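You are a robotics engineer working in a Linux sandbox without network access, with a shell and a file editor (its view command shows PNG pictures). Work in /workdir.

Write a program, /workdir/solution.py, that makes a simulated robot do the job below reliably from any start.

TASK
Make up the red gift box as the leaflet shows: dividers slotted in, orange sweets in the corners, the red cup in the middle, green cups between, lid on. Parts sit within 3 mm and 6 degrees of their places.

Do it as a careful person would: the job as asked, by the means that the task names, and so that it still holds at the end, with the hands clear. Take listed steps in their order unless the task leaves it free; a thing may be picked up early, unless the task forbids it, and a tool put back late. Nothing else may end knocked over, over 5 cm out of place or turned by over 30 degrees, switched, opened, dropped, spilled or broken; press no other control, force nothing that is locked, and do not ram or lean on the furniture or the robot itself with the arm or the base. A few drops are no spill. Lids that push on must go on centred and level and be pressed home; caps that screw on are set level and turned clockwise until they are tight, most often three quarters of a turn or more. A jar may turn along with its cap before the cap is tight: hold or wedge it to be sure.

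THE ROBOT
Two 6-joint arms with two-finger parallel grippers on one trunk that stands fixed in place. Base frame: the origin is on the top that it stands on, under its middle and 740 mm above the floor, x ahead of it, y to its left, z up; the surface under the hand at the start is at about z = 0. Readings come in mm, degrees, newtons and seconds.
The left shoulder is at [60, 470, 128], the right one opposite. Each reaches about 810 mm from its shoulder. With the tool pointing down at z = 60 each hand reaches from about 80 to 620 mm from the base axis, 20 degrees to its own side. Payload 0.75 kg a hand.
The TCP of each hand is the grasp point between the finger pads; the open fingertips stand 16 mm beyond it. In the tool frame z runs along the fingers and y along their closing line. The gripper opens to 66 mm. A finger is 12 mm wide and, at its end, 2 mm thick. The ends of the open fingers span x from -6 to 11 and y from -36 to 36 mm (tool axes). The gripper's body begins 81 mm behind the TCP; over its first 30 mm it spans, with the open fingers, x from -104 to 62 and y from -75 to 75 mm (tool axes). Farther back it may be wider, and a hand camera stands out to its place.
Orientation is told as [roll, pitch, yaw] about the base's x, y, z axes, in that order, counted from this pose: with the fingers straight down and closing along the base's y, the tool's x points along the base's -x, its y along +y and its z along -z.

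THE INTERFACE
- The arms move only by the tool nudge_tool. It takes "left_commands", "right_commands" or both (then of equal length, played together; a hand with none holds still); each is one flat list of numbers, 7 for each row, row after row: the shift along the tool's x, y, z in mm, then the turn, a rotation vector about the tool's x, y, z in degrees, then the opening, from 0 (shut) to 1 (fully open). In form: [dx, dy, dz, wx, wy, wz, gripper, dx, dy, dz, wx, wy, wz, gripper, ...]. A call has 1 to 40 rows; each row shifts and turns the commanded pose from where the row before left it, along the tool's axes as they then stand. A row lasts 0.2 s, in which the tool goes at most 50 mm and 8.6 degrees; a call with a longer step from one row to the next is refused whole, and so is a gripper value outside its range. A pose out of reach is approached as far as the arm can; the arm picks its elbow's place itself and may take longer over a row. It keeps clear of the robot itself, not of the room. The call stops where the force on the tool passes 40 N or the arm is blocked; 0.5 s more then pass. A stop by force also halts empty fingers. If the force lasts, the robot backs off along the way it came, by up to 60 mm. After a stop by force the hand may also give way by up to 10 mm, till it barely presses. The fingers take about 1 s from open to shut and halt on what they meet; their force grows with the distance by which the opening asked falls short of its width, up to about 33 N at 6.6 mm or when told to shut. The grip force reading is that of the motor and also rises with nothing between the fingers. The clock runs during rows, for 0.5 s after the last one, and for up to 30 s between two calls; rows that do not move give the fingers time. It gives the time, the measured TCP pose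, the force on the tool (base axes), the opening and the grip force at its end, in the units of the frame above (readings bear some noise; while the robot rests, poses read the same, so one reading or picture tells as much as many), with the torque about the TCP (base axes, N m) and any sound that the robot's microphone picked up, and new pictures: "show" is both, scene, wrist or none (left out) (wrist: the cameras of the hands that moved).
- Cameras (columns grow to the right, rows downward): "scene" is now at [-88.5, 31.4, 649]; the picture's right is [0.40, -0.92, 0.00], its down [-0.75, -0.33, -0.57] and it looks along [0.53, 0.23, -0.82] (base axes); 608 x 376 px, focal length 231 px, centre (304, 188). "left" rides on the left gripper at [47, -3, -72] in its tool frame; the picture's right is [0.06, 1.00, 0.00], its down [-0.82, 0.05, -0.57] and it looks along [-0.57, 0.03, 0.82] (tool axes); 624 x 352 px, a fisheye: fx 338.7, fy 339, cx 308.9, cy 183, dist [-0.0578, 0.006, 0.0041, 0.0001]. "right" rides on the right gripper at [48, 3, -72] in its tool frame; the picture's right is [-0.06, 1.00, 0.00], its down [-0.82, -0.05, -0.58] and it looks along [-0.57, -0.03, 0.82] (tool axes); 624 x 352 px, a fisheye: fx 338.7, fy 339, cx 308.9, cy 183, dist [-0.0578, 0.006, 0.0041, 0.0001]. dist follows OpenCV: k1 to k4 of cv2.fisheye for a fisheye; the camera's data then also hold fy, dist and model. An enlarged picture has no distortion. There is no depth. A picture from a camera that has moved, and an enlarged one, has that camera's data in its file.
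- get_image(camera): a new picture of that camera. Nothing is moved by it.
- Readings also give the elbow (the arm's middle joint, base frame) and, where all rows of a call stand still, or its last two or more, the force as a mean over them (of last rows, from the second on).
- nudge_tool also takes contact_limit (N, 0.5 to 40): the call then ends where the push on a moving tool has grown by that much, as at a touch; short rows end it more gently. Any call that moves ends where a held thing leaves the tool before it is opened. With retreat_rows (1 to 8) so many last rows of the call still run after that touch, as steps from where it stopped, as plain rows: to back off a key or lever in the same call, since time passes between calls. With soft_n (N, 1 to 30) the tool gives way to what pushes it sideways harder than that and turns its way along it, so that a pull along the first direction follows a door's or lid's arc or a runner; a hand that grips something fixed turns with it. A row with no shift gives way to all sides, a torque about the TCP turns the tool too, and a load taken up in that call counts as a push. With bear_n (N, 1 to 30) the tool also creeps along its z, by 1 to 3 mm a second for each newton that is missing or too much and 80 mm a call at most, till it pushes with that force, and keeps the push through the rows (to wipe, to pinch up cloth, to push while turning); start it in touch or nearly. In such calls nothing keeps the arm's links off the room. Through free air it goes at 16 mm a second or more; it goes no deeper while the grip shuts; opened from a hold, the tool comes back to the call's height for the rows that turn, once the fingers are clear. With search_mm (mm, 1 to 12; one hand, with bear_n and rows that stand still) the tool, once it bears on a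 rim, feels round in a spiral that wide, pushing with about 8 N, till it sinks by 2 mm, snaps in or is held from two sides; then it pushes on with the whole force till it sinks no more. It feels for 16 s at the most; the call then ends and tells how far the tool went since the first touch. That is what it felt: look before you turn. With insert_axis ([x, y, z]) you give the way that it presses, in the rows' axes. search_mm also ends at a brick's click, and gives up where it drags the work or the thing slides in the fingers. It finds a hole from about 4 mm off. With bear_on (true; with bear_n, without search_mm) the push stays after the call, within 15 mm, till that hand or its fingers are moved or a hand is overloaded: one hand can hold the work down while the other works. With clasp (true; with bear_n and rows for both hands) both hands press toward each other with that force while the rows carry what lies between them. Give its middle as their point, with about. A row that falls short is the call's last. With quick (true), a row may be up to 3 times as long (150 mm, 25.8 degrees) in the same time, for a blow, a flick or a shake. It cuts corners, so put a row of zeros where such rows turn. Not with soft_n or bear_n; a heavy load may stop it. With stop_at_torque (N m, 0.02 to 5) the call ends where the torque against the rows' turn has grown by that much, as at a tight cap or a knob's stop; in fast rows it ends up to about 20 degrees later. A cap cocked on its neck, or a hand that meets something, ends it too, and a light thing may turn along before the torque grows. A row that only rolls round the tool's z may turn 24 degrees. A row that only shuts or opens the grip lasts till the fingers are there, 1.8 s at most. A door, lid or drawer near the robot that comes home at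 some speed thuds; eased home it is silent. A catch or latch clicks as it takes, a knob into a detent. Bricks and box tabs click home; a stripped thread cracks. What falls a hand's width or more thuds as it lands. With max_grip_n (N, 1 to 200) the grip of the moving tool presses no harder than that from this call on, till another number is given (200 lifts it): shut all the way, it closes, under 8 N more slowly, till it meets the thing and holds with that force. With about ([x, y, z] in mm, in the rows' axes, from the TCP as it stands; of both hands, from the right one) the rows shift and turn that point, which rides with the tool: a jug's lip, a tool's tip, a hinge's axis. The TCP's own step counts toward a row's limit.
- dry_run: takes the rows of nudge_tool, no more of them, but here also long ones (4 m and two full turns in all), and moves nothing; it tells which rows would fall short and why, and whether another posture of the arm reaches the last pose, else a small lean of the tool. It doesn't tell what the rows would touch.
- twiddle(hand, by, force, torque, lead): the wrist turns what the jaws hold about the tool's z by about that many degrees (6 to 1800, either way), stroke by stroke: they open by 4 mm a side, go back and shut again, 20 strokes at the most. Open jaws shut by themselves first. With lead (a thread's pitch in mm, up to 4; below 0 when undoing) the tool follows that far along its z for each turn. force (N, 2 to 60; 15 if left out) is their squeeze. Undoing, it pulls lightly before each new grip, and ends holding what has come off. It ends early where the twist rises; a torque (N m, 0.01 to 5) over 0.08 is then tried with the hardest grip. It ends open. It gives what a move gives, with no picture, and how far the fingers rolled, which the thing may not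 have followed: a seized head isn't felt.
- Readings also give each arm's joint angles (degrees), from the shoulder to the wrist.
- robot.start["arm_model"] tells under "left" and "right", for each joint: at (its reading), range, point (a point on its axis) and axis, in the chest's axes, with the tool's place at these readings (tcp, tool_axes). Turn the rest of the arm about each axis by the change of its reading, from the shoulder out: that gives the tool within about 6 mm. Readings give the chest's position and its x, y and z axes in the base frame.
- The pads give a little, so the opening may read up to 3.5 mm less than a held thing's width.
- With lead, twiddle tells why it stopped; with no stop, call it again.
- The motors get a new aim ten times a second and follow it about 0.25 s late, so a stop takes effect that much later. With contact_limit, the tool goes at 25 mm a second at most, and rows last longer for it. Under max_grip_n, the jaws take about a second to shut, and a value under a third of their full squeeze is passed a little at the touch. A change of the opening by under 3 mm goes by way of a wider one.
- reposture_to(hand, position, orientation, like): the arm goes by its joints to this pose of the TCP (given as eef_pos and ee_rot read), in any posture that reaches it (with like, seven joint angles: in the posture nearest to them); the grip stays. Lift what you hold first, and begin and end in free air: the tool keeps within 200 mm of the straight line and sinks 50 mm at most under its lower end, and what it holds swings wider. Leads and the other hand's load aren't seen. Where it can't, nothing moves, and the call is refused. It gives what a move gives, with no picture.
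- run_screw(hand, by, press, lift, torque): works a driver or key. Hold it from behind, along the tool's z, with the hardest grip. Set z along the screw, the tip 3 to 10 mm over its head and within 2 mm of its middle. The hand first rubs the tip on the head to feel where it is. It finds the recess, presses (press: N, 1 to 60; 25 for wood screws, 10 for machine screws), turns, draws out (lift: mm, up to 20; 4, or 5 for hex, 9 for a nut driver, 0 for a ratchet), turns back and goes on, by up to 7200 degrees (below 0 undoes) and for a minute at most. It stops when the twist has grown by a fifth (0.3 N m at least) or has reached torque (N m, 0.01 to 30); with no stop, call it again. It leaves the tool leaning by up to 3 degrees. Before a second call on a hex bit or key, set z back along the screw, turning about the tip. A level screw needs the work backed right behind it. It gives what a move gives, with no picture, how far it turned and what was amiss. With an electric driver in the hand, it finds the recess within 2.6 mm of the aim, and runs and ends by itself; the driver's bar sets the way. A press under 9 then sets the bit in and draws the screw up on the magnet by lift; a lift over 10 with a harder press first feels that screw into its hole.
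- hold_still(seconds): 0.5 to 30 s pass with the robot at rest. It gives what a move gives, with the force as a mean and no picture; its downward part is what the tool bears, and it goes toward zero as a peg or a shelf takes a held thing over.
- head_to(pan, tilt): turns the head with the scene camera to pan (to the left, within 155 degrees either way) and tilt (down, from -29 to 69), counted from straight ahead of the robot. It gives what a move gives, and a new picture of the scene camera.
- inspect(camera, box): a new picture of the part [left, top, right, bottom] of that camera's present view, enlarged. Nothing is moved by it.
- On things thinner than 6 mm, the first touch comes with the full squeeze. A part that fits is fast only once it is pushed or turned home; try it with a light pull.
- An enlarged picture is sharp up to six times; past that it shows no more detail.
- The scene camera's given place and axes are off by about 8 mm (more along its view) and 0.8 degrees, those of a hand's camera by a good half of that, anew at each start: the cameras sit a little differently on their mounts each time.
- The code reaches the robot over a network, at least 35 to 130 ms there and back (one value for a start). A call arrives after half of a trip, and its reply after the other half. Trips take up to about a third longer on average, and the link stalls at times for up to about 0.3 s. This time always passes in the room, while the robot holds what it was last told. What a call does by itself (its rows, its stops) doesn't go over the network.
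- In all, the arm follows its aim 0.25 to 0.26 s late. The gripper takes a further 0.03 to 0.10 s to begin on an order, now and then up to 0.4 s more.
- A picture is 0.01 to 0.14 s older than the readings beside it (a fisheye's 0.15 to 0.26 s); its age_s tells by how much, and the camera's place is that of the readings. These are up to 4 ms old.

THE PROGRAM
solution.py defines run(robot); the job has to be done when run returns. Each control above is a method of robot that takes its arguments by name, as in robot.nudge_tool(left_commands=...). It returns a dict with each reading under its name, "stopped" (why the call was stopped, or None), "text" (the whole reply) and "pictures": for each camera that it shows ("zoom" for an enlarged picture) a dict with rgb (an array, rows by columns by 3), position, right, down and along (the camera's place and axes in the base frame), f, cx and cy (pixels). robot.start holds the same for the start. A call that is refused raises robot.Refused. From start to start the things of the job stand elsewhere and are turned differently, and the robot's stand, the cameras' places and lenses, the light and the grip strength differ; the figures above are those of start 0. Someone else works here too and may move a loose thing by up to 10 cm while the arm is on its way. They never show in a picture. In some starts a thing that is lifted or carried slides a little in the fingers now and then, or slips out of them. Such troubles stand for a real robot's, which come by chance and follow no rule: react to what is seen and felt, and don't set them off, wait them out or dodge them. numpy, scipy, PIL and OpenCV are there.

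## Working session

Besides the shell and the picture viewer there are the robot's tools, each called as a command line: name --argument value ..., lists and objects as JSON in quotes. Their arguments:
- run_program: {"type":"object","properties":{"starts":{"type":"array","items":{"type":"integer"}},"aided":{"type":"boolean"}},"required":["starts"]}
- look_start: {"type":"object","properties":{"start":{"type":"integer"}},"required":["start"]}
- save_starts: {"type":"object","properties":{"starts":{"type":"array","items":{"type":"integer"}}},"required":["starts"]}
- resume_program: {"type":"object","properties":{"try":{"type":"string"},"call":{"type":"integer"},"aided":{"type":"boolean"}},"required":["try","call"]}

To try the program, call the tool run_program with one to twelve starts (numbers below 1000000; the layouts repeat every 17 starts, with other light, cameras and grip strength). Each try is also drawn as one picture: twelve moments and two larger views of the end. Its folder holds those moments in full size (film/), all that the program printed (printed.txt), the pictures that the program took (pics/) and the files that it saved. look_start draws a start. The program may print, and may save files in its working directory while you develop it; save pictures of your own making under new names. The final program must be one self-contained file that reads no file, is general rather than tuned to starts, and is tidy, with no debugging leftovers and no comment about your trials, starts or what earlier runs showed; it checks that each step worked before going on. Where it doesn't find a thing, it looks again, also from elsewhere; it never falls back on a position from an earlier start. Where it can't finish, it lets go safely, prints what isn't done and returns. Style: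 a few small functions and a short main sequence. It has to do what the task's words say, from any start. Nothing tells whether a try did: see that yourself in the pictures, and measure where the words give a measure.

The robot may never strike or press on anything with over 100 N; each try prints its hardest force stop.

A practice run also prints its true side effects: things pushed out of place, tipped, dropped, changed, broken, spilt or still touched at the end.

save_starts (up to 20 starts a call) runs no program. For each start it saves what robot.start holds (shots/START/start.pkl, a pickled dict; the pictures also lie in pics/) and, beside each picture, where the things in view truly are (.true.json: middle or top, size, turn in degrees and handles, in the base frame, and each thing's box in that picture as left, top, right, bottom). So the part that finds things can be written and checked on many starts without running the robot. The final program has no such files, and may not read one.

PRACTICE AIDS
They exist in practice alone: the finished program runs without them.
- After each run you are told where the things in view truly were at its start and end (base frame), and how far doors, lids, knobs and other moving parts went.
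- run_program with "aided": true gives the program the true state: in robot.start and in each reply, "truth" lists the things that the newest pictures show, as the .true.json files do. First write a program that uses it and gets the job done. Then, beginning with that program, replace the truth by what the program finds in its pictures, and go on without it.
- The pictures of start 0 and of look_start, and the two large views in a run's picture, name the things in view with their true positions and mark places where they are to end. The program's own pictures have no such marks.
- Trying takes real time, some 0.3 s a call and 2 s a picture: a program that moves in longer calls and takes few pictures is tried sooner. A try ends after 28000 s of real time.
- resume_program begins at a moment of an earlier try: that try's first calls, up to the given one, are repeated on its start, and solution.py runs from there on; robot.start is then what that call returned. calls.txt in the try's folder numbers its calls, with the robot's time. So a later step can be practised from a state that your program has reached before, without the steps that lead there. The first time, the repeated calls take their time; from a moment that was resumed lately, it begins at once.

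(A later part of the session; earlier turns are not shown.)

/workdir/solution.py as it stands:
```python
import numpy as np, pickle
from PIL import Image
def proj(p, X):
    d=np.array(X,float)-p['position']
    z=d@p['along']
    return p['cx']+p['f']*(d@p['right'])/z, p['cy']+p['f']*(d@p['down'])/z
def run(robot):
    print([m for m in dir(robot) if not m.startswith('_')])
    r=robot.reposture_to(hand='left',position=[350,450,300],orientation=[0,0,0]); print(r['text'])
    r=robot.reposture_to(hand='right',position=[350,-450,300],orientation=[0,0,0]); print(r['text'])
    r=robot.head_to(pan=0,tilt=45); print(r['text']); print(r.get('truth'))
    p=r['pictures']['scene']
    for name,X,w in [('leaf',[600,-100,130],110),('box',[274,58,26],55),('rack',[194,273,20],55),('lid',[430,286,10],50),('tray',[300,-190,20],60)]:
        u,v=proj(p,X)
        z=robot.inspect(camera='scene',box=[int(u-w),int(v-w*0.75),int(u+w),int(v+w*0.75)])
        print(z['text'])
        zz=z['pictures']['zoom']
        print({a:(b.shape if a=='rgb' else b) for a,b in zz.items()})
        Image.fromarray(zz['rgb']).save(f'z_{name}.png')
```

```bash
cd /workdir/runs/003_start11; ls . pics film; cut -c1-300 printed.txt | head -70; cat calls.txt; python3 -c "
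from PIL import Image
import numpy as np
i=[np.array(Image.open(f'z_{n}.png')) for n in ['leaf','box','rack','lid']]
Image.fromarray(np.vstack([np.hstack(i[:2]),np.hstack(i[2:])])).save('/workdir/dev/a.png')"
```

```text
.:
calls.txt
film
film.png
pics
printed.txt
solution.py
z_box.png
z_leaf.png
z_lid.png
z_rack.png
z_tray.png

film:
00_0s.png
01_0s.png
02_0s.png
03_4s.png
04_4s.png
05_4s.png
06_4s.png
07_4s.png
08_4s.png
09_5s.png
10_5s.png
11_5s.png

pics:
000_left.json
000_left.png
000_right.json
000_right.png
000_scene.json
000_scene.png
003_scene.json
003_scene.png
004_zoom.json
004_zoom.png
005_zoom.json
005_zoom.png
006_zoom.json
006_zoom.png
007_zoom.json
007_zoom.png
008_zoom.json
008_zoom.png
['Refused', 'start']
time_s: 1.7
left_eef_pos: [354.1, 448.7, 294.5]
left_ee_rot: [0.0, 0.7, -0.1]
left_contact_force: [6.7, -0.7, 2.6]
left_torque: [-0.05, -0.19, 0.04]
left_finger_gap: 66.3
left_grip_force: 0.1
left_joint angles: [4.1, -10.6, 0.0, 88.9, 0.1, 102.4, 4.0]
left_elbow: [66.4, 469.7, 433.8]
right_eef_pos: [395.1, -470.8, 216.9]
right_ee_rot: [0.1, 0.8, -0.1]
right_contact_force: [1.9, 1.0, 0.9]
right_torque: [-0.05, 0.08, 0.0]
right_finger_gap: 66.1
right_grip_force: 0.0
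right_joint angles: [-0.2, -4.0, 0.0, 96.8, 0.1, 88.1, -0.2]
right_elbow: [98.9, -471.8, 430.5]
chest position: [-0.1, 0.0, 128.0]
chest axes: [[1.0, 0.0001, 0.0], [-0.0001, 1.0, 0.0], [0.0, 0.0, 1.0]]
head pan, tilt: [5.0, 62.8]
time_s: 2.7
left_eef_pos: [353.9, 448.8, 294.4]
left_ee_rot: [0.0, 0.7, -0.1]
left_contact_force: [6.2, -0.6, 1.9]
left_torque: [-0.03, -0.2, 0.01]
left_finger_gap: 66.3
left_grip_force: 0.2
left_joint angles: [4.1, -10.6, 0.0, 89.0, 0.1, 102.4, 3.9]
left_elbow: [66.4, 469.7, 433.8]
right_eef_pos: [352.1, -451.0, 289.5]
right_ee_rot: [0.0, 1.6, -0.1]
right_contact_force: [1.5, -0.4, -3.6]
right_torque: [-0.01, -0.16, 0.01]
right_finger_gap: 66.1
right_grip_force: 0.1
right_joint angles: [3.6, -10.5, 0.0, 89.9, 0.1, 102.3, 3.7]
right_elbow: [63.7, -474.2, 435.4]
chest position: [-0.1, 0.0, 128.0]
chest axes: [[1.0, 0.0, 0.0], [0.0, 1.0, 0.0], [0.0, 0.0, 1.0]]
head pan, tilt: [5.0, 62.8]
time_s: 4.0
left_eef_pos: [353.7, 448.8, 294.4]
left_ee_rot: [0.0, 0.8, -0.1]
left_contact_force: [5.2, -0.8, 2.4]
left_torque: [-0.01, -0.18, 0.01]
left_finger_gap: 66.3
left_grip_force: 0.0
left_joint angles: [4.1, -10.6, 0.0, 89.0, 0.1, 102.4, 3.9]
left_elbow: [66.4, 469.7, 433.8]
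right_eef_pos: [351.9, -451.0, 290.0]
right_ee_rot: [0.0, 1.6, -0.1]
right_contact_force: [0.7, 0.3, -2.9]
right_torque: [0.0, -0.18, 0.01]
right_finger_gap: 66.1
right_grip_force: 0.0
right_joint angles: [3.6, -10.6, 0.0, 89.9, 0.1, 102.4, 3.8]
right_elbow: [61.3, -473.2, 435.0]
chest position: [-0.1, 0.0, 128.0]
chest axes: [[1.0, 0.0, 0.0], [0.0, 1.0, 0.0], [0.0, 0.0, 1.0]]
head pan, tilt: [-0.1, 45.1]
[{'name': 'red gift box', 'centre': [274.0, 58.0, 26.0], 'size': [192.0, 192.0, 52.0], 'yaw': -91.0, 'tilt': 0, 'foot_top_z': [0.0, 52.0]}, {'name': 'gold divider', 'centre': [140.0, 275.0, 22.0], 'size': [180.0, 3.0, 28.0], 'yaw': -92.0, 'tilt': 0, 'foot_top_z': [8.0, 36.0]}, {'name': 'gold divider
2.28 times; it has an f, cx and cy of its own
{'position': array([-7.140e+01, -1.000e-01,  6.635e+02]), 'right': array([-0.0011, -1.    ,  0.    ]), 'down': array([-0.7083,  0.0008, -0.7059]), 'along': array([ 0.7059, -0.0008, -0.7083]), 'f': 698.5, 'cx': 224.2, 'cy': 271.2, 'age_s': 0.028, 'rgb': (376, 608, 3)}
4.59 times; it has an f, cx and cy of its own
{'position': array([-7.140e+01, -1.000e-01,  6.635e+02]), 'right': array([-0.0011, -1.    ,  0.    ]), 'down': array([-0.7083,  0.0008, -0.7059]), 'along': array([ 0.7059, -0.0008, -0.7083]), 'f': 1405.5, 'cx': 423.2, 'cy': -224.7, 'age_s': 0.045, 'rgb': (376, 608, 3)}
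4.53 times; it has an f, cx and cy of its own
{'position': array([-7.140e+01, -1.000e-01,  6.635e+02]), 'right': array([-0.0011, -1.    ,  0.    ]), 'down': array([-0.7083,  0.0008, -0.7059]), 'along': array([ 0.7059, -0.0008, -0.7083]), 'f': 1388.6, 'cx': 897.4, 'cy': -385.1, 'age_s': 0.039, 'rgb': (376, 608, 3)}
5.01 times; it has an f, cx and cy of its own
{'position': array([-7.140e+01, -1.000e-01,  6.635e+02]), 'right': array([-0.0011, -1.    ,  0.    ]), 'down': array([-0.7083,  0.0008, -0.7059]), 'along': array([ 0.7059, -0.0008, -0.7083]), 'f': 1536.7, 'cx': 845.4, 'cy': -10.0, 'age_s': 0.033, 'rgb': (376, 608, 3)}
1 1.7 s reposture_to
2 2.7 s reposture_to
3 4.0 s head_to
4 4.1 s inspect
5 4.2 s inspect
6 4.4 s inspect
7 4.5 s inspect
8 4.7 s inspect
```

View /workdir/dev/a.png

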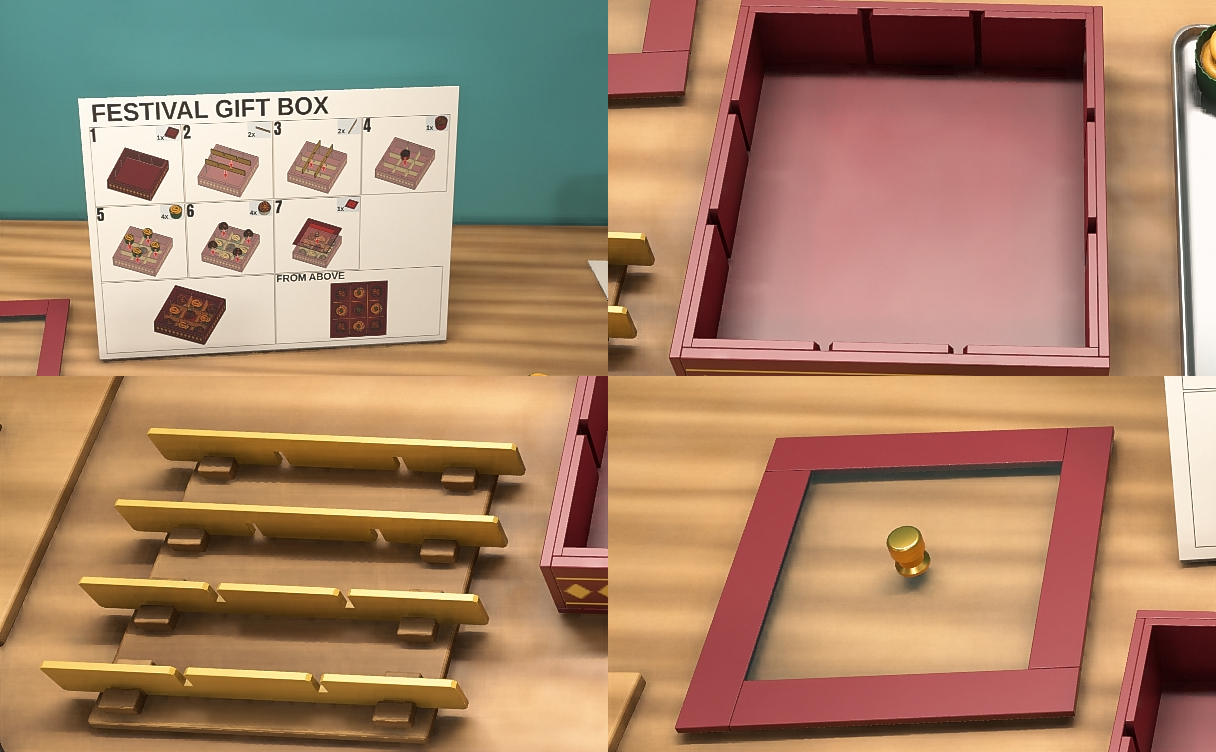

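```bash
cd /workdir; cat > dev/base0.py <<'E'
import numpy as np, pickle, time
from PIL import Image
from scipy.spatial.transform import Rotation as Rot
DOWN=np.diag([-1.,1.,-1.])
def rpy(a): return Rot.from_euler('xyz',a,degrees=True).as_matrix()@DOWN
def proj(p, X):
    d=np.array(X,float)-p['position']
    z=d@p['along']
    return p['cx']+p['f']*(d@p['right'])/z, p['cy']+p['f']*(d@p['down'])/z
LOG=[]
def keep(name,r):
    LOG.append((name,r)); return r
def flush(): pickle.dump(LOG,open('log.pkl','wb'))
class Arm:
    def __init__(s,robot,side):
        s.robot,s.side=robot,side; s.take(robot.start); s.cp,s.cR=s.p.copy(),s.R.copy(); s.g=1.0
    def take(s,r):
        s.r=r; s.p=np.array(r[s.side+'_eef_pos']); s.R=rpy(r[s.side+'_ee_rot']); s.F=np.array(r[s.side+'_contact_force']); return r
    def post(s,p,a):
        s.take(s.robot.reposture_to(hand=s.side,position=list(map(float,p)),orientation=list(map(float,a)))); s.cp=np.array(p,float); s.cR=rpy(a)
    def rows(s,p,R,step=30,turn=7):
        n=int(max(1,np.ceil(np.linalg.norm(p-s.cp)/step),np.ceil(np.degrees(Rot.from_matrix(s.cR.T@R).magnitude())/turn)))
        w=Rot.from_matrix(s.cR.T@R).as_rotvec()/n; d=(p-s.cp)/n; out=[]
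        for i in range(n):
            out+=[*(s.cR.T@d),*np.degrees(w),s.g]; s.cp=s.cp+d; s.cR=s.cR@Rot.from_rotvec(w).as_matrix()
        return [float(x) for x in out]
    def send(s,rows,**k): return s.take(s.robot.nudge_tool(**{s.side+'_commands':rows},**k))
    def go(s,p,R=None,step=30,**k):
        return s.send(s.rows(np.array(p,float),s.cR if R is None else R,step),**k)
    def show(s,t=''):
        print(t,'t',s.r['time_s'],'cmd',s.cp.round(1),'err',(s.p-s.cp).round(1),'rot',np.degrees(Rot.from_matrix(s.R@s.cR.T).as_rotvec()).round(1),'F',s.F,'gap',s.r[s.side+'_finger_gap'],s.r['stopped'] or '')
def zoom(robot,p,X,w,name):
    u,v=proj(p,X)
    z=keep(name,robot.inspect(camera='scene',box=[int(u-w),int(v-w*0.6),int(u+w),int(v+w*0.6)]))
    Image.fromarray(z['pictures']['zoom']['rgb']).save(f'z_{name}.png')
def hand(robot,side,name):
    z=keep(name,robot.get_image(camera=side)); Image.fromarray(z['pictures'][side]['rgb']).save(f'z_{name}.png')
def hzoom(robot,side,box,name):
    z=keep(name,robot.inspect(camera=side,box=box)); Image.fromarray(z['pictures']['zoom']['rgb']).save(f'z_{name}.png')
    print(z['text'],{a:(b.shape if a=='rgb' else b) for a,b in z['pictures']['zoom'].items()})
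E
cat dev/base0.py > solution.py; cat >> solution.py <<'E'
def run(robot):
    L,R=Arm(robot,'left'),Arm(robot,'right')
    R.post([350,-450,300],[0,0,0]); R.show()
    L.go([250,58,120],rpy([0,0,0])); L.show()
    for i in range(3): L.go(L.cp); L.show('zero')
    r=keep('head',robot.head_to(pan=0,tilt=55)); p=r['pictures']['scene']
    zoom(robot,p,[250,58,170],70,'grip')
    zoom(robot,p,[585,-15,150],48,'leaf1')
    zoom(robot,p,[585,-130,150],48,'leaf2')
    L.go([200,58,130]); L.show(); hand(robot,'left','box1')
    hzoom(robot,'left',[0,0,624,352],'box1z')
    hzoom(robot,'left',[200,180,420,300],'box1zz')
    for ax in range(3):
        for sg in (1,-1):
            for i in range(8):
                L.go(L.cp+sg*np.eye(3)[ax]*1.5); print('step',ax,sg,L.cp.round(1),L.p,L.r['left_ee_rot'],L.F)
    L.go([150,273,110]); L.show(); hand(robot,'left','rack1')
    L.go([90,273,70]); L.show(); hand(robot,'left','rack2')
    flush()
E
```

```text
(no output)
```

run_program --starts '[11]' --aided true

```text
start 11: the program ran to its end; ended at 48 s after 65 calls; force stops 0; side effects: none; picture: runs/004_start11/film.png
truly, at the start (base frame, mm): red gift box middle [274.0, 58.0, 26.0], turned -91.0 degrees; gold divider middle [140.0, 275.0, 22.0], turned -92.0 degrees; gold divider middle [176.0, 274.0, 22.0], turned -92.0 degrees; gold divider middle [212.0, 273.0, 22.0], turned -92.0 degrees; gold divider middle [248.0, 272.0, 22.0], turned -92.0 degrees; orange laddu middle [352.0, -190.0, 23.0], turned -77.0 degrees; orange laddu middle [52.0, 80.0, 19.0], turned -69.0 degrees; orange laddu middle [201.0, -254.0, 23.0], turned -178.0 degrees; orange laddu middle [126.0, -180.0, 19.0], turned 108.0 degrees; cup of fried rings middle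 [355.0, -110.0, 20.0], turned 105.0 degrees; cup of fried rings middle [277.0, -197.0, 20.0], turned -156.0 degrees; cup of fried rings middle [-7.0, -136.0, 16.0], turned 173.0 degrees; cup of fried rings middle [388.0, -357.0, 16.0], turned -134.0 degrees; cup of fried coils middle [347.0, -259.0, 20.0], turned 104.0 degrees; window lid middle [430.0, 286.0, 17.0], turned -87.0 degrees; brass barrel middle [285.0, -415.0, 57.0], turned -90.0 degrees
truly, at the end (base frame, mm): red gift box middle [274.0, 58.0, 26.0], turned -91.0 degrees; gold divider middle [140.0, 275.0, 22.0], turned -92.0 degrees; gold divider middle [176.0, 274.0, 22.0], turned -92.0 degrees; gold divider middle [212.0, 273.0, 22.0], turned -92.0 degrees; gold divider middle [248.0, 272.0, 22.0], turned -92.0 degrees; orange laddu middle [352.0, -190.0, 23.0], turned -77.0 degrees; orange laddu middle [52.0, 80.0, 19.0], turned -69.0 degrees; orange laddu middle [201.0, -254.0, 23.0], turned -178.0 degrees; orange laddu middle [126.0, -180.0, 19.0], turned 108.0 degrees; cup of fried rings middle [355.0, -110.0, 20.0], turned 105.0 degrees; cup of fried rings middle [277.0, -197.0, 20.0], turned -156.0 degrees; cup of fried rings middle [-7.0, -136.0, 16.0], turned 173.0 degrees; cup of fried rings middle [388.0, -357.0, 16.0], turned -134.0 degrees; cup of fried coils middle [347.0, -259.0, 20.0], turned 104.0 degrees; window lid middle [430.0, 286.0, 17.0], turned -87.0 degrees; divider rack middle [194.0, 274.0, 9.0], turned -92.0 degrees
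   1.2]
step 1 1 [200.   65.5 130. ] [200.3  63.7 123.9] [1.0, 0.1, 0.1] [ 3.5 -9.8  0.8]
step 1 1 [200.  67. 130.] [199.7  65.3 124.1] [1.0, 0.1, 0.1] [ 2.9 -9.4 -0.1]
step 1 1 [200.   68.5 130. ] [200.2  66.8 124.5] [1.0, 0.1, 0.1] [ 2.7 -9.1  0.8]
step 1 1 [200.  70. 130.] [199.7  68.6 123.7] [1.0, 0.1, 0.1] [ 3.1 -9.2  1.6]
step 1 -1 [200.   68.5 130. ] [199.7  68.6 123.8] [0.9, 0.0, 0.1] [ 1.5 -3.6 -1.1]
step 1 -1 [200.  67. 130.] [199.7  68.6 123.9] [0.9, 0.0, 0.1] [-0.2  0.3 -2.9]
step 1 -1 [200.   65.5 130. ] [200.3  67.5 125.6] [0.7, 0.0, 0.1] [-0.2  2.9 -2.5]
step 1 -1 [200.  64. 130.] [200.7  66.5 127.5] [0.5, -0.1, 0.1] [-1.6  5.3 -1.8]
step 1 -1 [200.   62.5 130. ] [200.9  65.2 128.9] [0.3, -0.2, 0.1] [-2.5  5.7 -2.4]
step 1 -1 [200.  61. 130.] [201.2  63.5 130.4] [0.1, -0.2, 0.1] [-1.1  7.7 -1.3]
step 1 -1 [200.   59.5 130. ] [201.6  61.9 130.1] [0.1, -0.2, 0.1] [-2.3  7.7 -1.7]
step 1 -1 [200.  58. 130.] [201.4  61.  130.1] [0.1, -0.2, 0.1] [-1.3  8.6 -1.6]
step 2 1 [200.   58.  131.5] [201.3  61.1 130.5] [0.3, -0.2, 0.1] [-2.3  7.5 -2.4]
step 2 1 [200.  58. 133.] [201.   60.2 132.7] [0.2, -0.2, 0.1] [-1.2  7.5 -1.9]
step 2 1 [200.   58.  134.5] [201.   60.5 133.7] [0.3, -0.2, 0.1] [-1.5  6.5 -2.6]
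step 2 1 [200.  58. 136.] [201.2  60.2 134.3] [0.3, -0.2, 0.1] [-2.4  6.  -2.7]
step 2 1 [200.   58.  137.5] [201.   60.4 135.5] [0.4, -0.2, 0.1] [-1.7  5.4 -3.2]
step 2 1 [200.  58. 139.] [200.8  60.6 136.7] [0.5, -0.1, 0.1] [-1.4  5.6 -2.4]
step 2 1 [200.   58.  140.5] [200.8  60.5 137.4] [0.6, -0.1, 0.1] [-1.1  5.2 -2.5]
step 2 1 [200.  58. 142.] [201.   60.4 138.7] [0.6, -0.1, 0.1] [-1.7  5.2 -2.7]
step 2 -1 [200.   58.  140.5] [201.   60.3 138.8] [0.6, -0.1, 0.1] [-0.4  3.1 -0.4]
step 2 -1 [200.  58. 139.] [201.2  59.6 139.1] [0.4, -0.2, 0.1] [-0.5  1.5  0.7]
step 2 -1 [200.   58.  137.5] [201.3  59.2 139.1] [0.3, -0.2, 0.1] [-0.3  2.6  0.5]
step 2 -1 [200.  58. 136.] [201.6  58.2 138.8] [0.1, -0.3, 0.1] [ 0.6 -1.8  2.2]
step 2 -1 [200.   58.  134.5] [201.9  57.4 138.8] [-0.2, -0.4, 0.1] [0.2 0.5 2.5]
step 2 -1 [200.  58. 133.] [202.   57.1 137.7] [-0.3, -0.4, 0.1] [ 0.6 -2.1  3.3]
step 2 -1 [200.   58.  131.5] [202.1  57.3 136.7] [-0.4, -0.4, 0.1] [ 0.6 -1.4  3.3]
step 2 -1 [200.  58. 130.] [201.8  57.8 134.9] [-0.3, -0.4, 0.1] [ 0.4 -0.2  2. ]
 t 46.8 cmd [150. 273. 110.] err [ 1.2 -2.7  1.1] rot [-0.4 -0.5 -0. ] F [ 0.1 -5.1 -0.2] gap 66.3 
 t 48.1 cmd [ 90. 273.  70.] err [ 2.  -1.7  3.2] rot [-0.7 -0.5  0.1] F [ 0.  -0.2  1.9] gap 66.3
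```

```bash
cd /workdir/runs/004_start11; cut -c1-330 printed.txt | head -32; cat > /workdir/dev/tile.py <<'E'
import sys
from PIL import Image
import numpy as np
def tile(ims,out,cols=2):
    h=max(i.shape[0] for i in ims); w=max(i.shape[1] for i in ims)
    rows=(len(ims)+cols-1)//cols
    o=np.zeros((rows*h,cols*w,3),np.uint8)
    for k,i in enumerate(ims): o[k//cols*h:k//cols*h+i.shape[0],k%cols*w:k%cols*w+i.shape[1]]=i[...,:3]
    Image.fromarray(o).save(out)
if __name__=='__main__':
    tile([np.array(Image.open(f)) for f in sys.argv[1:]],'/workdir/dev/a.png')
E
python3 /workdir/dev/tile.py z_grip.png z_leaf1.png z_leaf2.png z_box1.png z_box1z.png z_box1zz.png z_rack1.png z_rack2.png
```

```text
 t 1.0 cmd [ 350. -450.  300.] err [  2.3  -1.  -10.9] rot [ 0.   1.6 -0.1] F [ 1.5 -0.3 -3.8] gap 66.1 
 t 2.8 cmd [250.  58. 120.] err [2.  0.1 5.5] rot [-0.3 -0.3 -0.1] F [-1.1 -0.7  2.9] gap 66.3 
zero t 3.5 cmd [250.  58. 120.] err [1.9 0.2 4.7] rot [-0.2 -0.3 -0. ] F [0.  0.6 2. ] gap 66.3 
zero t 4.3 cmd [250.  58. 120.] err [1.9 0.2 4.5] rot [-0.2 -0.3 -0. ] F [0.3 0.8 1.5] gap 66.3 
zero t 5.0 cmd [250.  58. 120.] err [1.9 0.2 4.4] rot [-0.2 -0.3 -0. ] F [-0.7  1.5  1.5] gap 66.3 
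 t 7.6 cmd [200.  58. 130.] err [ 1.3 -1.5 -5.9] rot [ 0.9  0.1 -0.1] F [ 3.5 -9.1  1.1] gap 66.3 
0.43 times; it has an f, cx and cy of its own {'position': array([154.5,  52.5, 194.6]), 'right': array([-0.0557,  0.9983,  0.0167]), 'down': array([0.8191, 0.036 , 0.5725]), 'along': array([ 0.5709,  0.0456, -0.8197]), 'f': 145.5, 'cx': 311.8, 'cy': 311.8, 'age_s': 0.176, 'rgb': (624, 624, 3)}
2.58 times; it has an f, cx and cy of its own {'position': array([154.5,  52.5, 194.6]), 'right': array([-0.0557,  0.9983,  0.0167]), 'down': array([0.8191, 0.036 , 0.5725]), 'along': array([ 0.5709,  0.0456, -0.8197]), 'f': 874.6, 'cx': 308.5, 'cy': 149.8, 'age_s': 0.183, 'rgb': (624, 624, 3)}
step 0 1 [201.5  58.  130. ] [201.2  56.9 123.8] [1.0, 0.1, -0.1] [ 3.8 -7.5  0.7]
step 0 1 [203.  58. 130.] [202.8  57.6 123.7] [1.0, 0.1, 0.1] [ 1.5 -6.4 -0.1]
step 0 1 [204.5  58.  130. ] [203.6  57.8 123.8] [0.9, 0.1, 0.1] [ 0.5 -3.1 -1. ]
step 0 1 [206.  58. 130.] [205.4  58.4 124.1] [0.9, 0.1, 0.1] [ 0.4 -1.4 -1.5]
step 0 1 [207.5  58.  130. ] [206.9  59.  124.3] [0.9, 0.1, 0.1] [ 0.  -1.1 -1.2]
step 0 1 [209.  58. 130.] [208.1  59.2 124.6] [0.9, 0.1, 0.1] [-0.9  2.1 -3.3]
step 0 1 [210.5  58.  130. ] [209.1  59.3 124.8] [0.8, 0.1, 0.1] [-1.1  3.1 -2.4]
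step 0 1 [212.  58. 130.] [211.2  59.7 125.5] [0.8, 0.0, 0.0] [-0.5  3.7 -2.6]
step 0 -1 [210.5  58.  130. ] [211.2  59.6 125.7] [0.7, 0.0, 0.0] [-0.8 -0.1 -1. ]
step 0 -1 [209.  58. 130.] [211.3  59.6 125.8] [0.7, 0.0, 0.1] [ 0.   0.  -1.1]
step 0 -1 [207.5  58.  130. ] [209.3  59.  125.8] [0.7, 0.0, 0.1] [ 1.8 -3.9 -1. ]
step 0 -1 [206.  58. 130.] [207.7  58.4 126. ] [0.7, 0.0, 0.1] [ 2.4 -3.3 -0.2]
step 0 -1 [204.5  58.  130. ] [207.1  58.1 126.1] [0.7, 0.0, 0.1] [ 1.4 -5.2  1.4]
step 0 -1 [203.  58. 130.] [205.5  57.8 126.1] [0.7, 0.0, 0.1] [ 2.3 -6.2  0.7]
step 0 -1 [201.5  58.  130. ] [204.   57.2 126.1] [0.7, 0.0, 0.1] [ 2.7 -6.4  0.8]
step 0 -1 [200.  58. 130.] [202.4  56.8 125.9] [0.7, 0.0, 0.1] [ 2.  -7.1  0.1]
step 1 1 [200.   59.5 130. ] [201.9  58.7 124.1] [0.9, 0.1, 0.1] [ 3.3 -9.3  1.7]
step 1 1 [200.  61. 130.] [201.5  59.4 123.8] [1.0, 0.1, 0.1] [ 3.5 -9.4  0.8]
step 1 1 [200.   62.5 130. ] [200.8  61.8 123.6] [1.0, 0.1, 0.1] [ 3.5 -9.1  0.5]
step 1 1 [200.  64. 130.] [200.5  62.5 124. ] [1.0, 0.1, 0.1] [ 2.7 -9.   1.2]
step 1 1 [200.   65.5 130. ] [200.3  63.7 123.9] [1.0, 0.1, 0.1] [ 3.5 -9.8  0.8]
step 1 1 [200.  67. 130.] [199.7  65.3 124.1] [1.0, 0.1, 0.1] [ 2.9 -9.4 -0.1]
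step 1 1 [200.   68.5 130. ] [200.2  66.8 124.5] [1.0, 0.1, 0.1] [ 2.7 -9.1  0.8]
step 1 1 [200.  70. 130.] [199.7  68.6 123.7] [1.0, 0.1, 0.1] [ 3.1 -9.2  1.6]
```

View /workdir/dev/a.png

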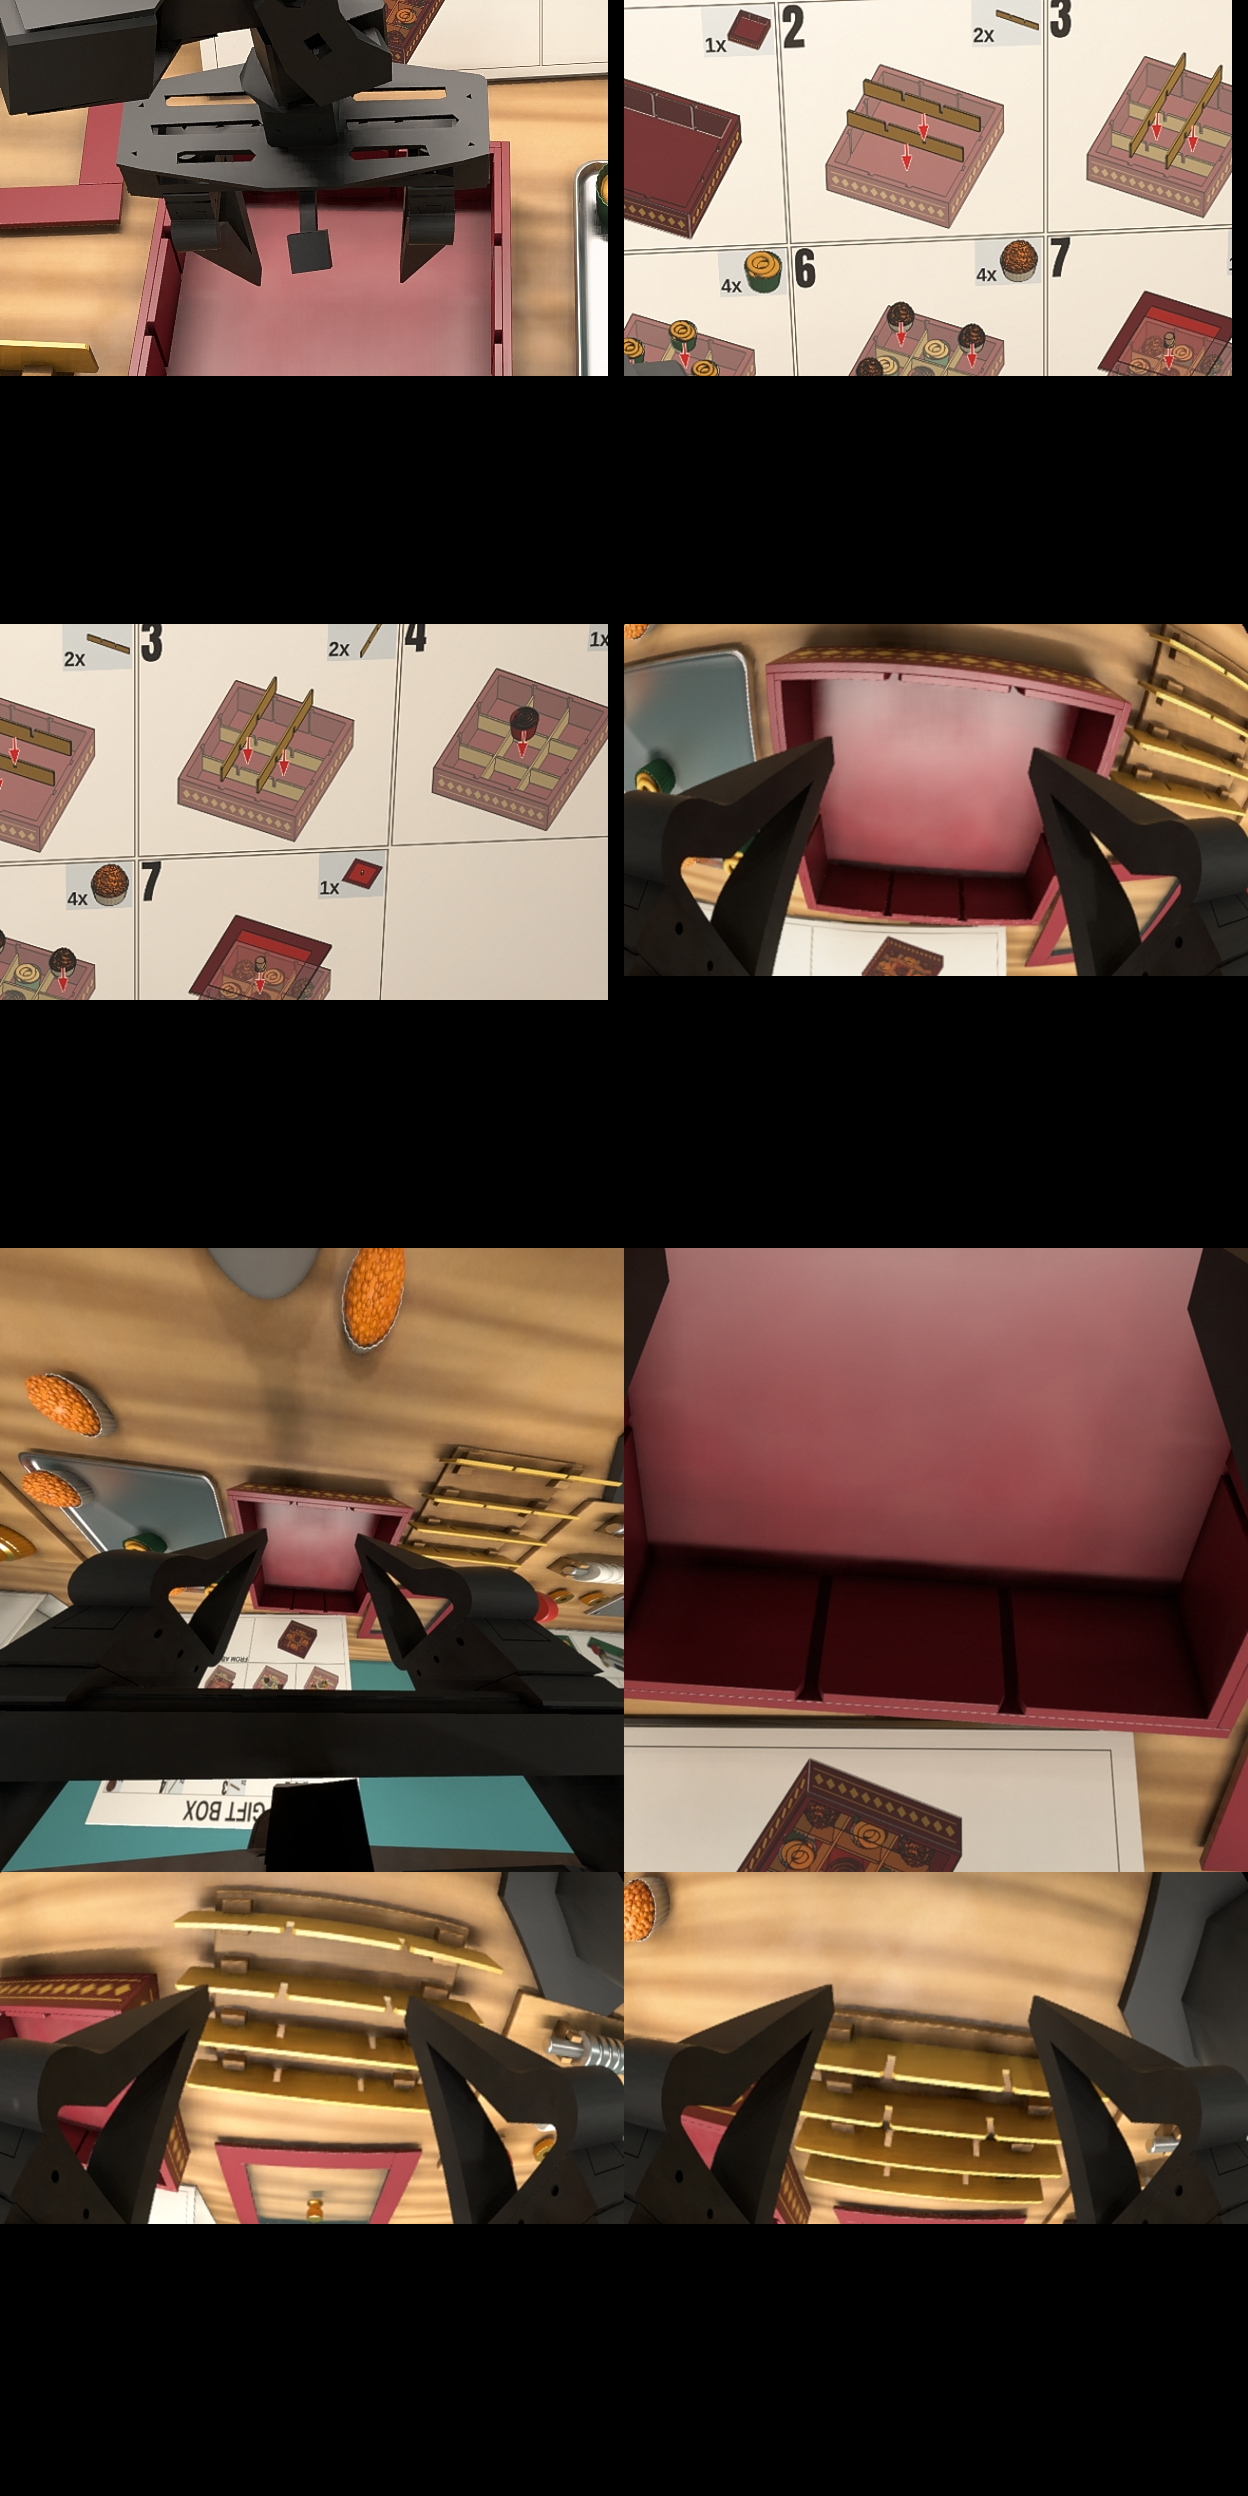

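```bash
cd /workdir; cat dev/base0.py > solution.py; cat >> solution.py <<'E'
def run(robot):
    L,R=Arm(robot,'left'),Arm(robot,'right'); keep('start',robot.start)
    R.post([350,-450,300],[0,0,0]); L.post([350,450,300],[0,0,0])
    r=keep('head',robot.head_to(pan=0,tilt=62)); p=r['pictures']['scene']
    zoom(robot,p,[274,58,30],80,'sbox')
    zoom(robot,p,[194,273,20],65,'srack')
    zoom(robot,p,[430,286,10],65,'slid')
    zoom(robot,p,[320,-200,20],55,'stray')
    L.post([200,58,200],[0,0,0])
    k=0
    for yaw in (0,-90,90,0):
        Rm=rpy([0,0,yaw])
        for off,z in [((-40,0),160),((-40,0),130),((-40,0),160),((-40,20),160),((-40,0),160),((-20,0),160),((0,0),110)]:
            o=Rot.from_euler('z',yaw,degrees=True).apply([*off,0])
            L.go(np.array([274,58,z])+o,Rm); L.go(L.cp); keep('arm',L.r); hand(robot,'left',f'hb{k}'); k+=1
        L.show(str(L.r['left_joint angles']))
        zoom(robot,p,[274,58,80],100,f'sarm{yaw}')
    L.go([230,58,85]); L.go(L.cp); hand(robot,'left','close')
    hzoom(robot,'left',[140,0,492,352],'closez')
    hzoom(robot,'left',[200,0,320,120],'closez2')
    L.go([230,58,150]); L.go([194,273,150],rpy([0,0,-90])); L.go([194,320,100]); L.go(L.cp); hand(robot,'left','rack90')
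    L.go([176,274,70]); L.go(L.cp); hand(robot,'left','rack90b')
    L.go([176,274,130]); L.go([40,273,130],rpy([0,0,0])); L.go([40,273,40]); L.go(L.cp); hzoom(robot,'left',[170,52,470,352],'rackside')
    L.go([40,273,200]); L.go([200,100,330],rpy([0,-45,0])); L.show()
    r=keep('head',robot.head_to(pan=20,tilt=45)); p=r['pictures']['scene']
    zoom(robot,p,L.p-L.R[:,2]*30,100,'fing1'); keep('arm',L.r)
    L.go(L.cp,L.cR@Rot.from_euler('z',90,degrees=True).as_matrix())
    zoom(robot,p,L.p-L.R[:,2]*30,100,'fing2'); keep('arm',L.r)
    for g in (1,0.66,0.33,0):
        L.g=g; L.go(L.cp); L.go(L.cp); L.show(); keep('arm',L.r); hand(robot,'left',f'g{g}')
    flush()
E
```

```text
(no output)
```

run_program --starts '[11]' --aided true

```text
start 11: the program ran to its end; ended at 99 s after 132 calls; force stops 0; side effects: none; picture: runs/005_start11/film.png
truly, at the start (base frame, mm): red gift box middle [274.0, 58.0, 26.0], turned -91.0 degrees; gold divider middle [140.0, 275.0, 22.0], turned -92.0 degrees; gold divider middle [176.0, 274.0, 22.0], turned -92.0 degrees; gold divider middle [212.0, 273.0, 22.0], turned -92.0 degrees; gold divider middle [248.0, 272.0, 22.0], turned -92.0 degrees; orange laddu middle [352.0, -190.0, 23.0], turned -77.0 degrees; orange laddu middle [52.0, 80.0, 19.0], turned -69.0 degrees; orange laddu middle [201.0, -254.0, 23.0], turned -178.0 degrees; orange laddu middle [126.0, -180.0, 19.0], turned 108.0 degrees; cup of fried rings middle [355.0, -110.0, 20.0], turned 105.0 degrees; cup of fried rings middle [277.0, -197.0, 20.0], turned -156.0 degrees; cup of fried rings middle [-7.0, -136.0, 16.0], turned 173.0 degrees; cup of fried rings middle [388.0, -357.0, 16.0], turned -134.0 degrees; cup of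 fried coils middle [347.0, -259.0, 20.0], turned 104.0 degrees; window lid middle [430.0, 286.0, 17.0], turned -87.0 degrees; brass barrel middle [285.0, -415.0, 57.0], turned -90.0 degrees
truly, at the end (base frame, mm): red gift box middle [274.0, 58.0, 26.0], turned -91.0 degrees; gold divider middle [140.0, 275.0, 22.0], turned -92.0 degrees; gold divider middle [176.0, 274.0, 22.0], turned -92.0 degrees; gold divider middle [212.0, 273.0, 22.0], turned -92.0 degrees; gold divider middle [248.0, 272.0, 22.0], turned -92.0 degrees; orange laddu middle [352.0, -190.0, 23.0], turned -77.0 degrees; orange laddu middle [52.0, 80.0, 19.0], turned -69.0 degrees; orange laddu middle [201.0, -254.0, 23.0], turned -178.0 degrees; orange laddu middle [126.0, -180.0, 19.0], turned 108.0 degrees; cup of fried rings middle [355.0, -110.0, 20.0], turned 105.0 degrees; cup of fried rings middle [277.0, -197.0, 20.0], turned -156.0 degrees; cup of fried rings middle [-7.0, -136.0, 16.0], turned 173.0 degrees; cup of fried rings middle [388.0, -357.0, 16.0], turned -134.0 degrees; cup of fried coils middle [347.0, -259.0, 20.0], turned 104.0 degrees; window lid middle [430.0, 286.0, 17.0], turned -87.0 degrees; brass barrel middle [285.0, -415.0, 57.0], turned -90.0 degrees
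[62.6, 23.4, 0.0, 80.5, -0.1, 76.5, 62.6] t 18.6 cmd [274.  58. 110.] err [-0.5  0.4 -2.1] rot [ 0.4  0.1 -0. ] F [ 0.6 -1.3  3.2] gap 66.3 
[62.5, 23.5, 0.0, 80.7, -0.2, 76.5, -27.6] t 33.2 cmd [274.  58. 110.] err [ 0.   1.8 -3.7] rot [ 0.6  0.2 -0.1] F [ 0.2 -0.2  3.3] gap 66.3 
[62.7, 25.2, 0.0, 80.6, 0.0, 76.1, 152.6] t 50.5 cmd [274.  58. 110.] err [ -1.4   0.2 -16.8] rot [1.7 0.9 0. ] F [ 5.6 -9.6  0.9] gap 66.3 
[62.7, 23.4, 0.0, 80.8, 0.0, 76.1, 62.6] t 65.0 cmd [274.  58. 110.] err [-1.   0.4 -3.8] rot [ 0.3  0.1 -0. ] F [ 0.2 -1.9  3. ] gap 66.3 
1.36 times; it has an f, cx and cy of its own {'position': array([183. ,  55. , 140.7]), 'right': array([-0.053 ,  0.9981,  0.0309]), 'down': array([0.8247, 0.0263, 0.565 ]), 'along': array([ 0.5631,  0.0555, -0.8246]), 'f': 460.1, 'cx': 295.4, 'cy': 327.9, 'age_s': 0.204, 'rgb': (624, 624, 3)}
4.05 times; it has an f, cx and cy of its own {'position': array([183. ,  55.1, 140.7]), 'right': array([-0.053 ,  0.9981,  0.0309]), 'down': array([0.8247, 0.0263, 0.565 ]), 'along': array([ 0.5631,  0.0555, -0.8245]), 'f': 1372.0, 'cx': 549.3, 'cy': 882.5, 'age_s': 0.188, 'rgb': (624, 624, 3)}
1.70 times; it has an f, cx and cy of its own {'position': array([ -6.7, 270.1, 109.2]), 'right': array([-0.0569,  0.9984,  0.0033]), 'down': array([0.8173, 0.0447, 0.5745]), 'along': array([ 0.5734,  0.0354, -0.8185]), 'f': 575.0, 'cx': 283.9, 'cy': 265.0, 'age_s': 0.193, 'rgb': (624, 624, 3)}
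 t 86.3 cmd [200. 100. 330.] err [-2.1  0.1 -9.8] rot [ 0.9  0.7 -0.1] F [ 0.1  5.8 -4.8] gap 66.3 
 t 92.6 cmd [200. 100. 330.] err [-0.9 -0.3 -7.9] rot [0.9 0.2 0. ] F [-0.3  3.3 -1.7] gap 66.3 
 t 94.7 cmd [200. 100. 330.] err [-0.9 -0.4 -7.9] rot [0.9 0.2 0. ] F [-0.6  1.9 -0.7] gap 43.9 
 t 96.7 cmd [200. 100. 330.] err [-0.9 -0.4 -7.9] rot [0.9 0.2 0. ] F [ 0.9  0.6 -0.5] gap 22.0 
 t 98.8 cmd [200. 100. 330.] err [-0.8 -0.5 -7.9] rot [0.9 0.2 0. ] F [-0.8  1.3 -0.3] gap 0.0
```

```bash
cd /workdir/runs/005_start11; python3 /workdir/dev/tile.py z_fing1.png z_fing2.png z_stray.png z_sarm-90.png z_rack90.png z_rack90b.png z_close.png z_g0.png
```

```text
(no output)
```

View /workdir/dev/a.png

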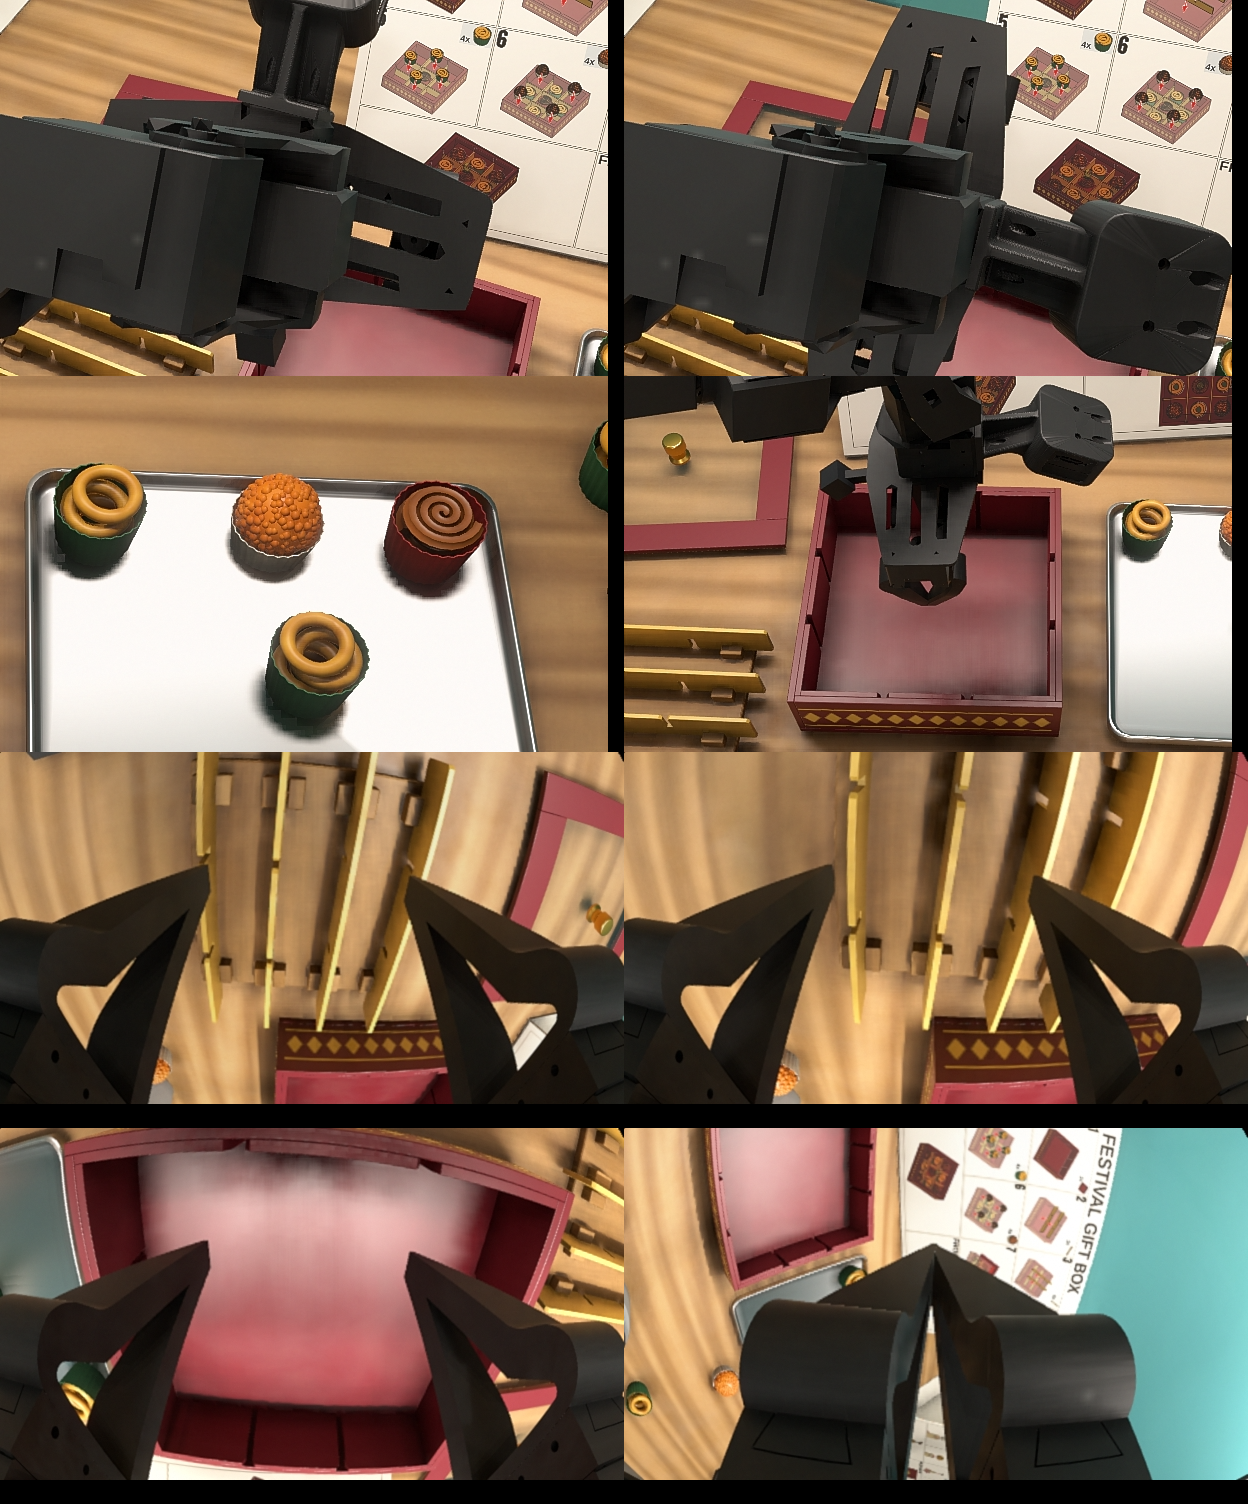

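```bash
cd /workdir/runs/005_start11; python3 -c "
from PIL import Image
import numpy as np,sys
sys.path.insert(0,'/workdir/dev')
from tile import tile
a=Image.open('z_sbox.png').crop((148,30,460,342)).resize((624,624),Image.BICUBIC)
tile([np.array(a),np.array(Image.open('z_closez.png')),np.array(Image.open('z_closez2.png')),np.array(Image.open('z_rackside.png'))],'/workdir/dev/a.png')"
```

```text
(no output)
```

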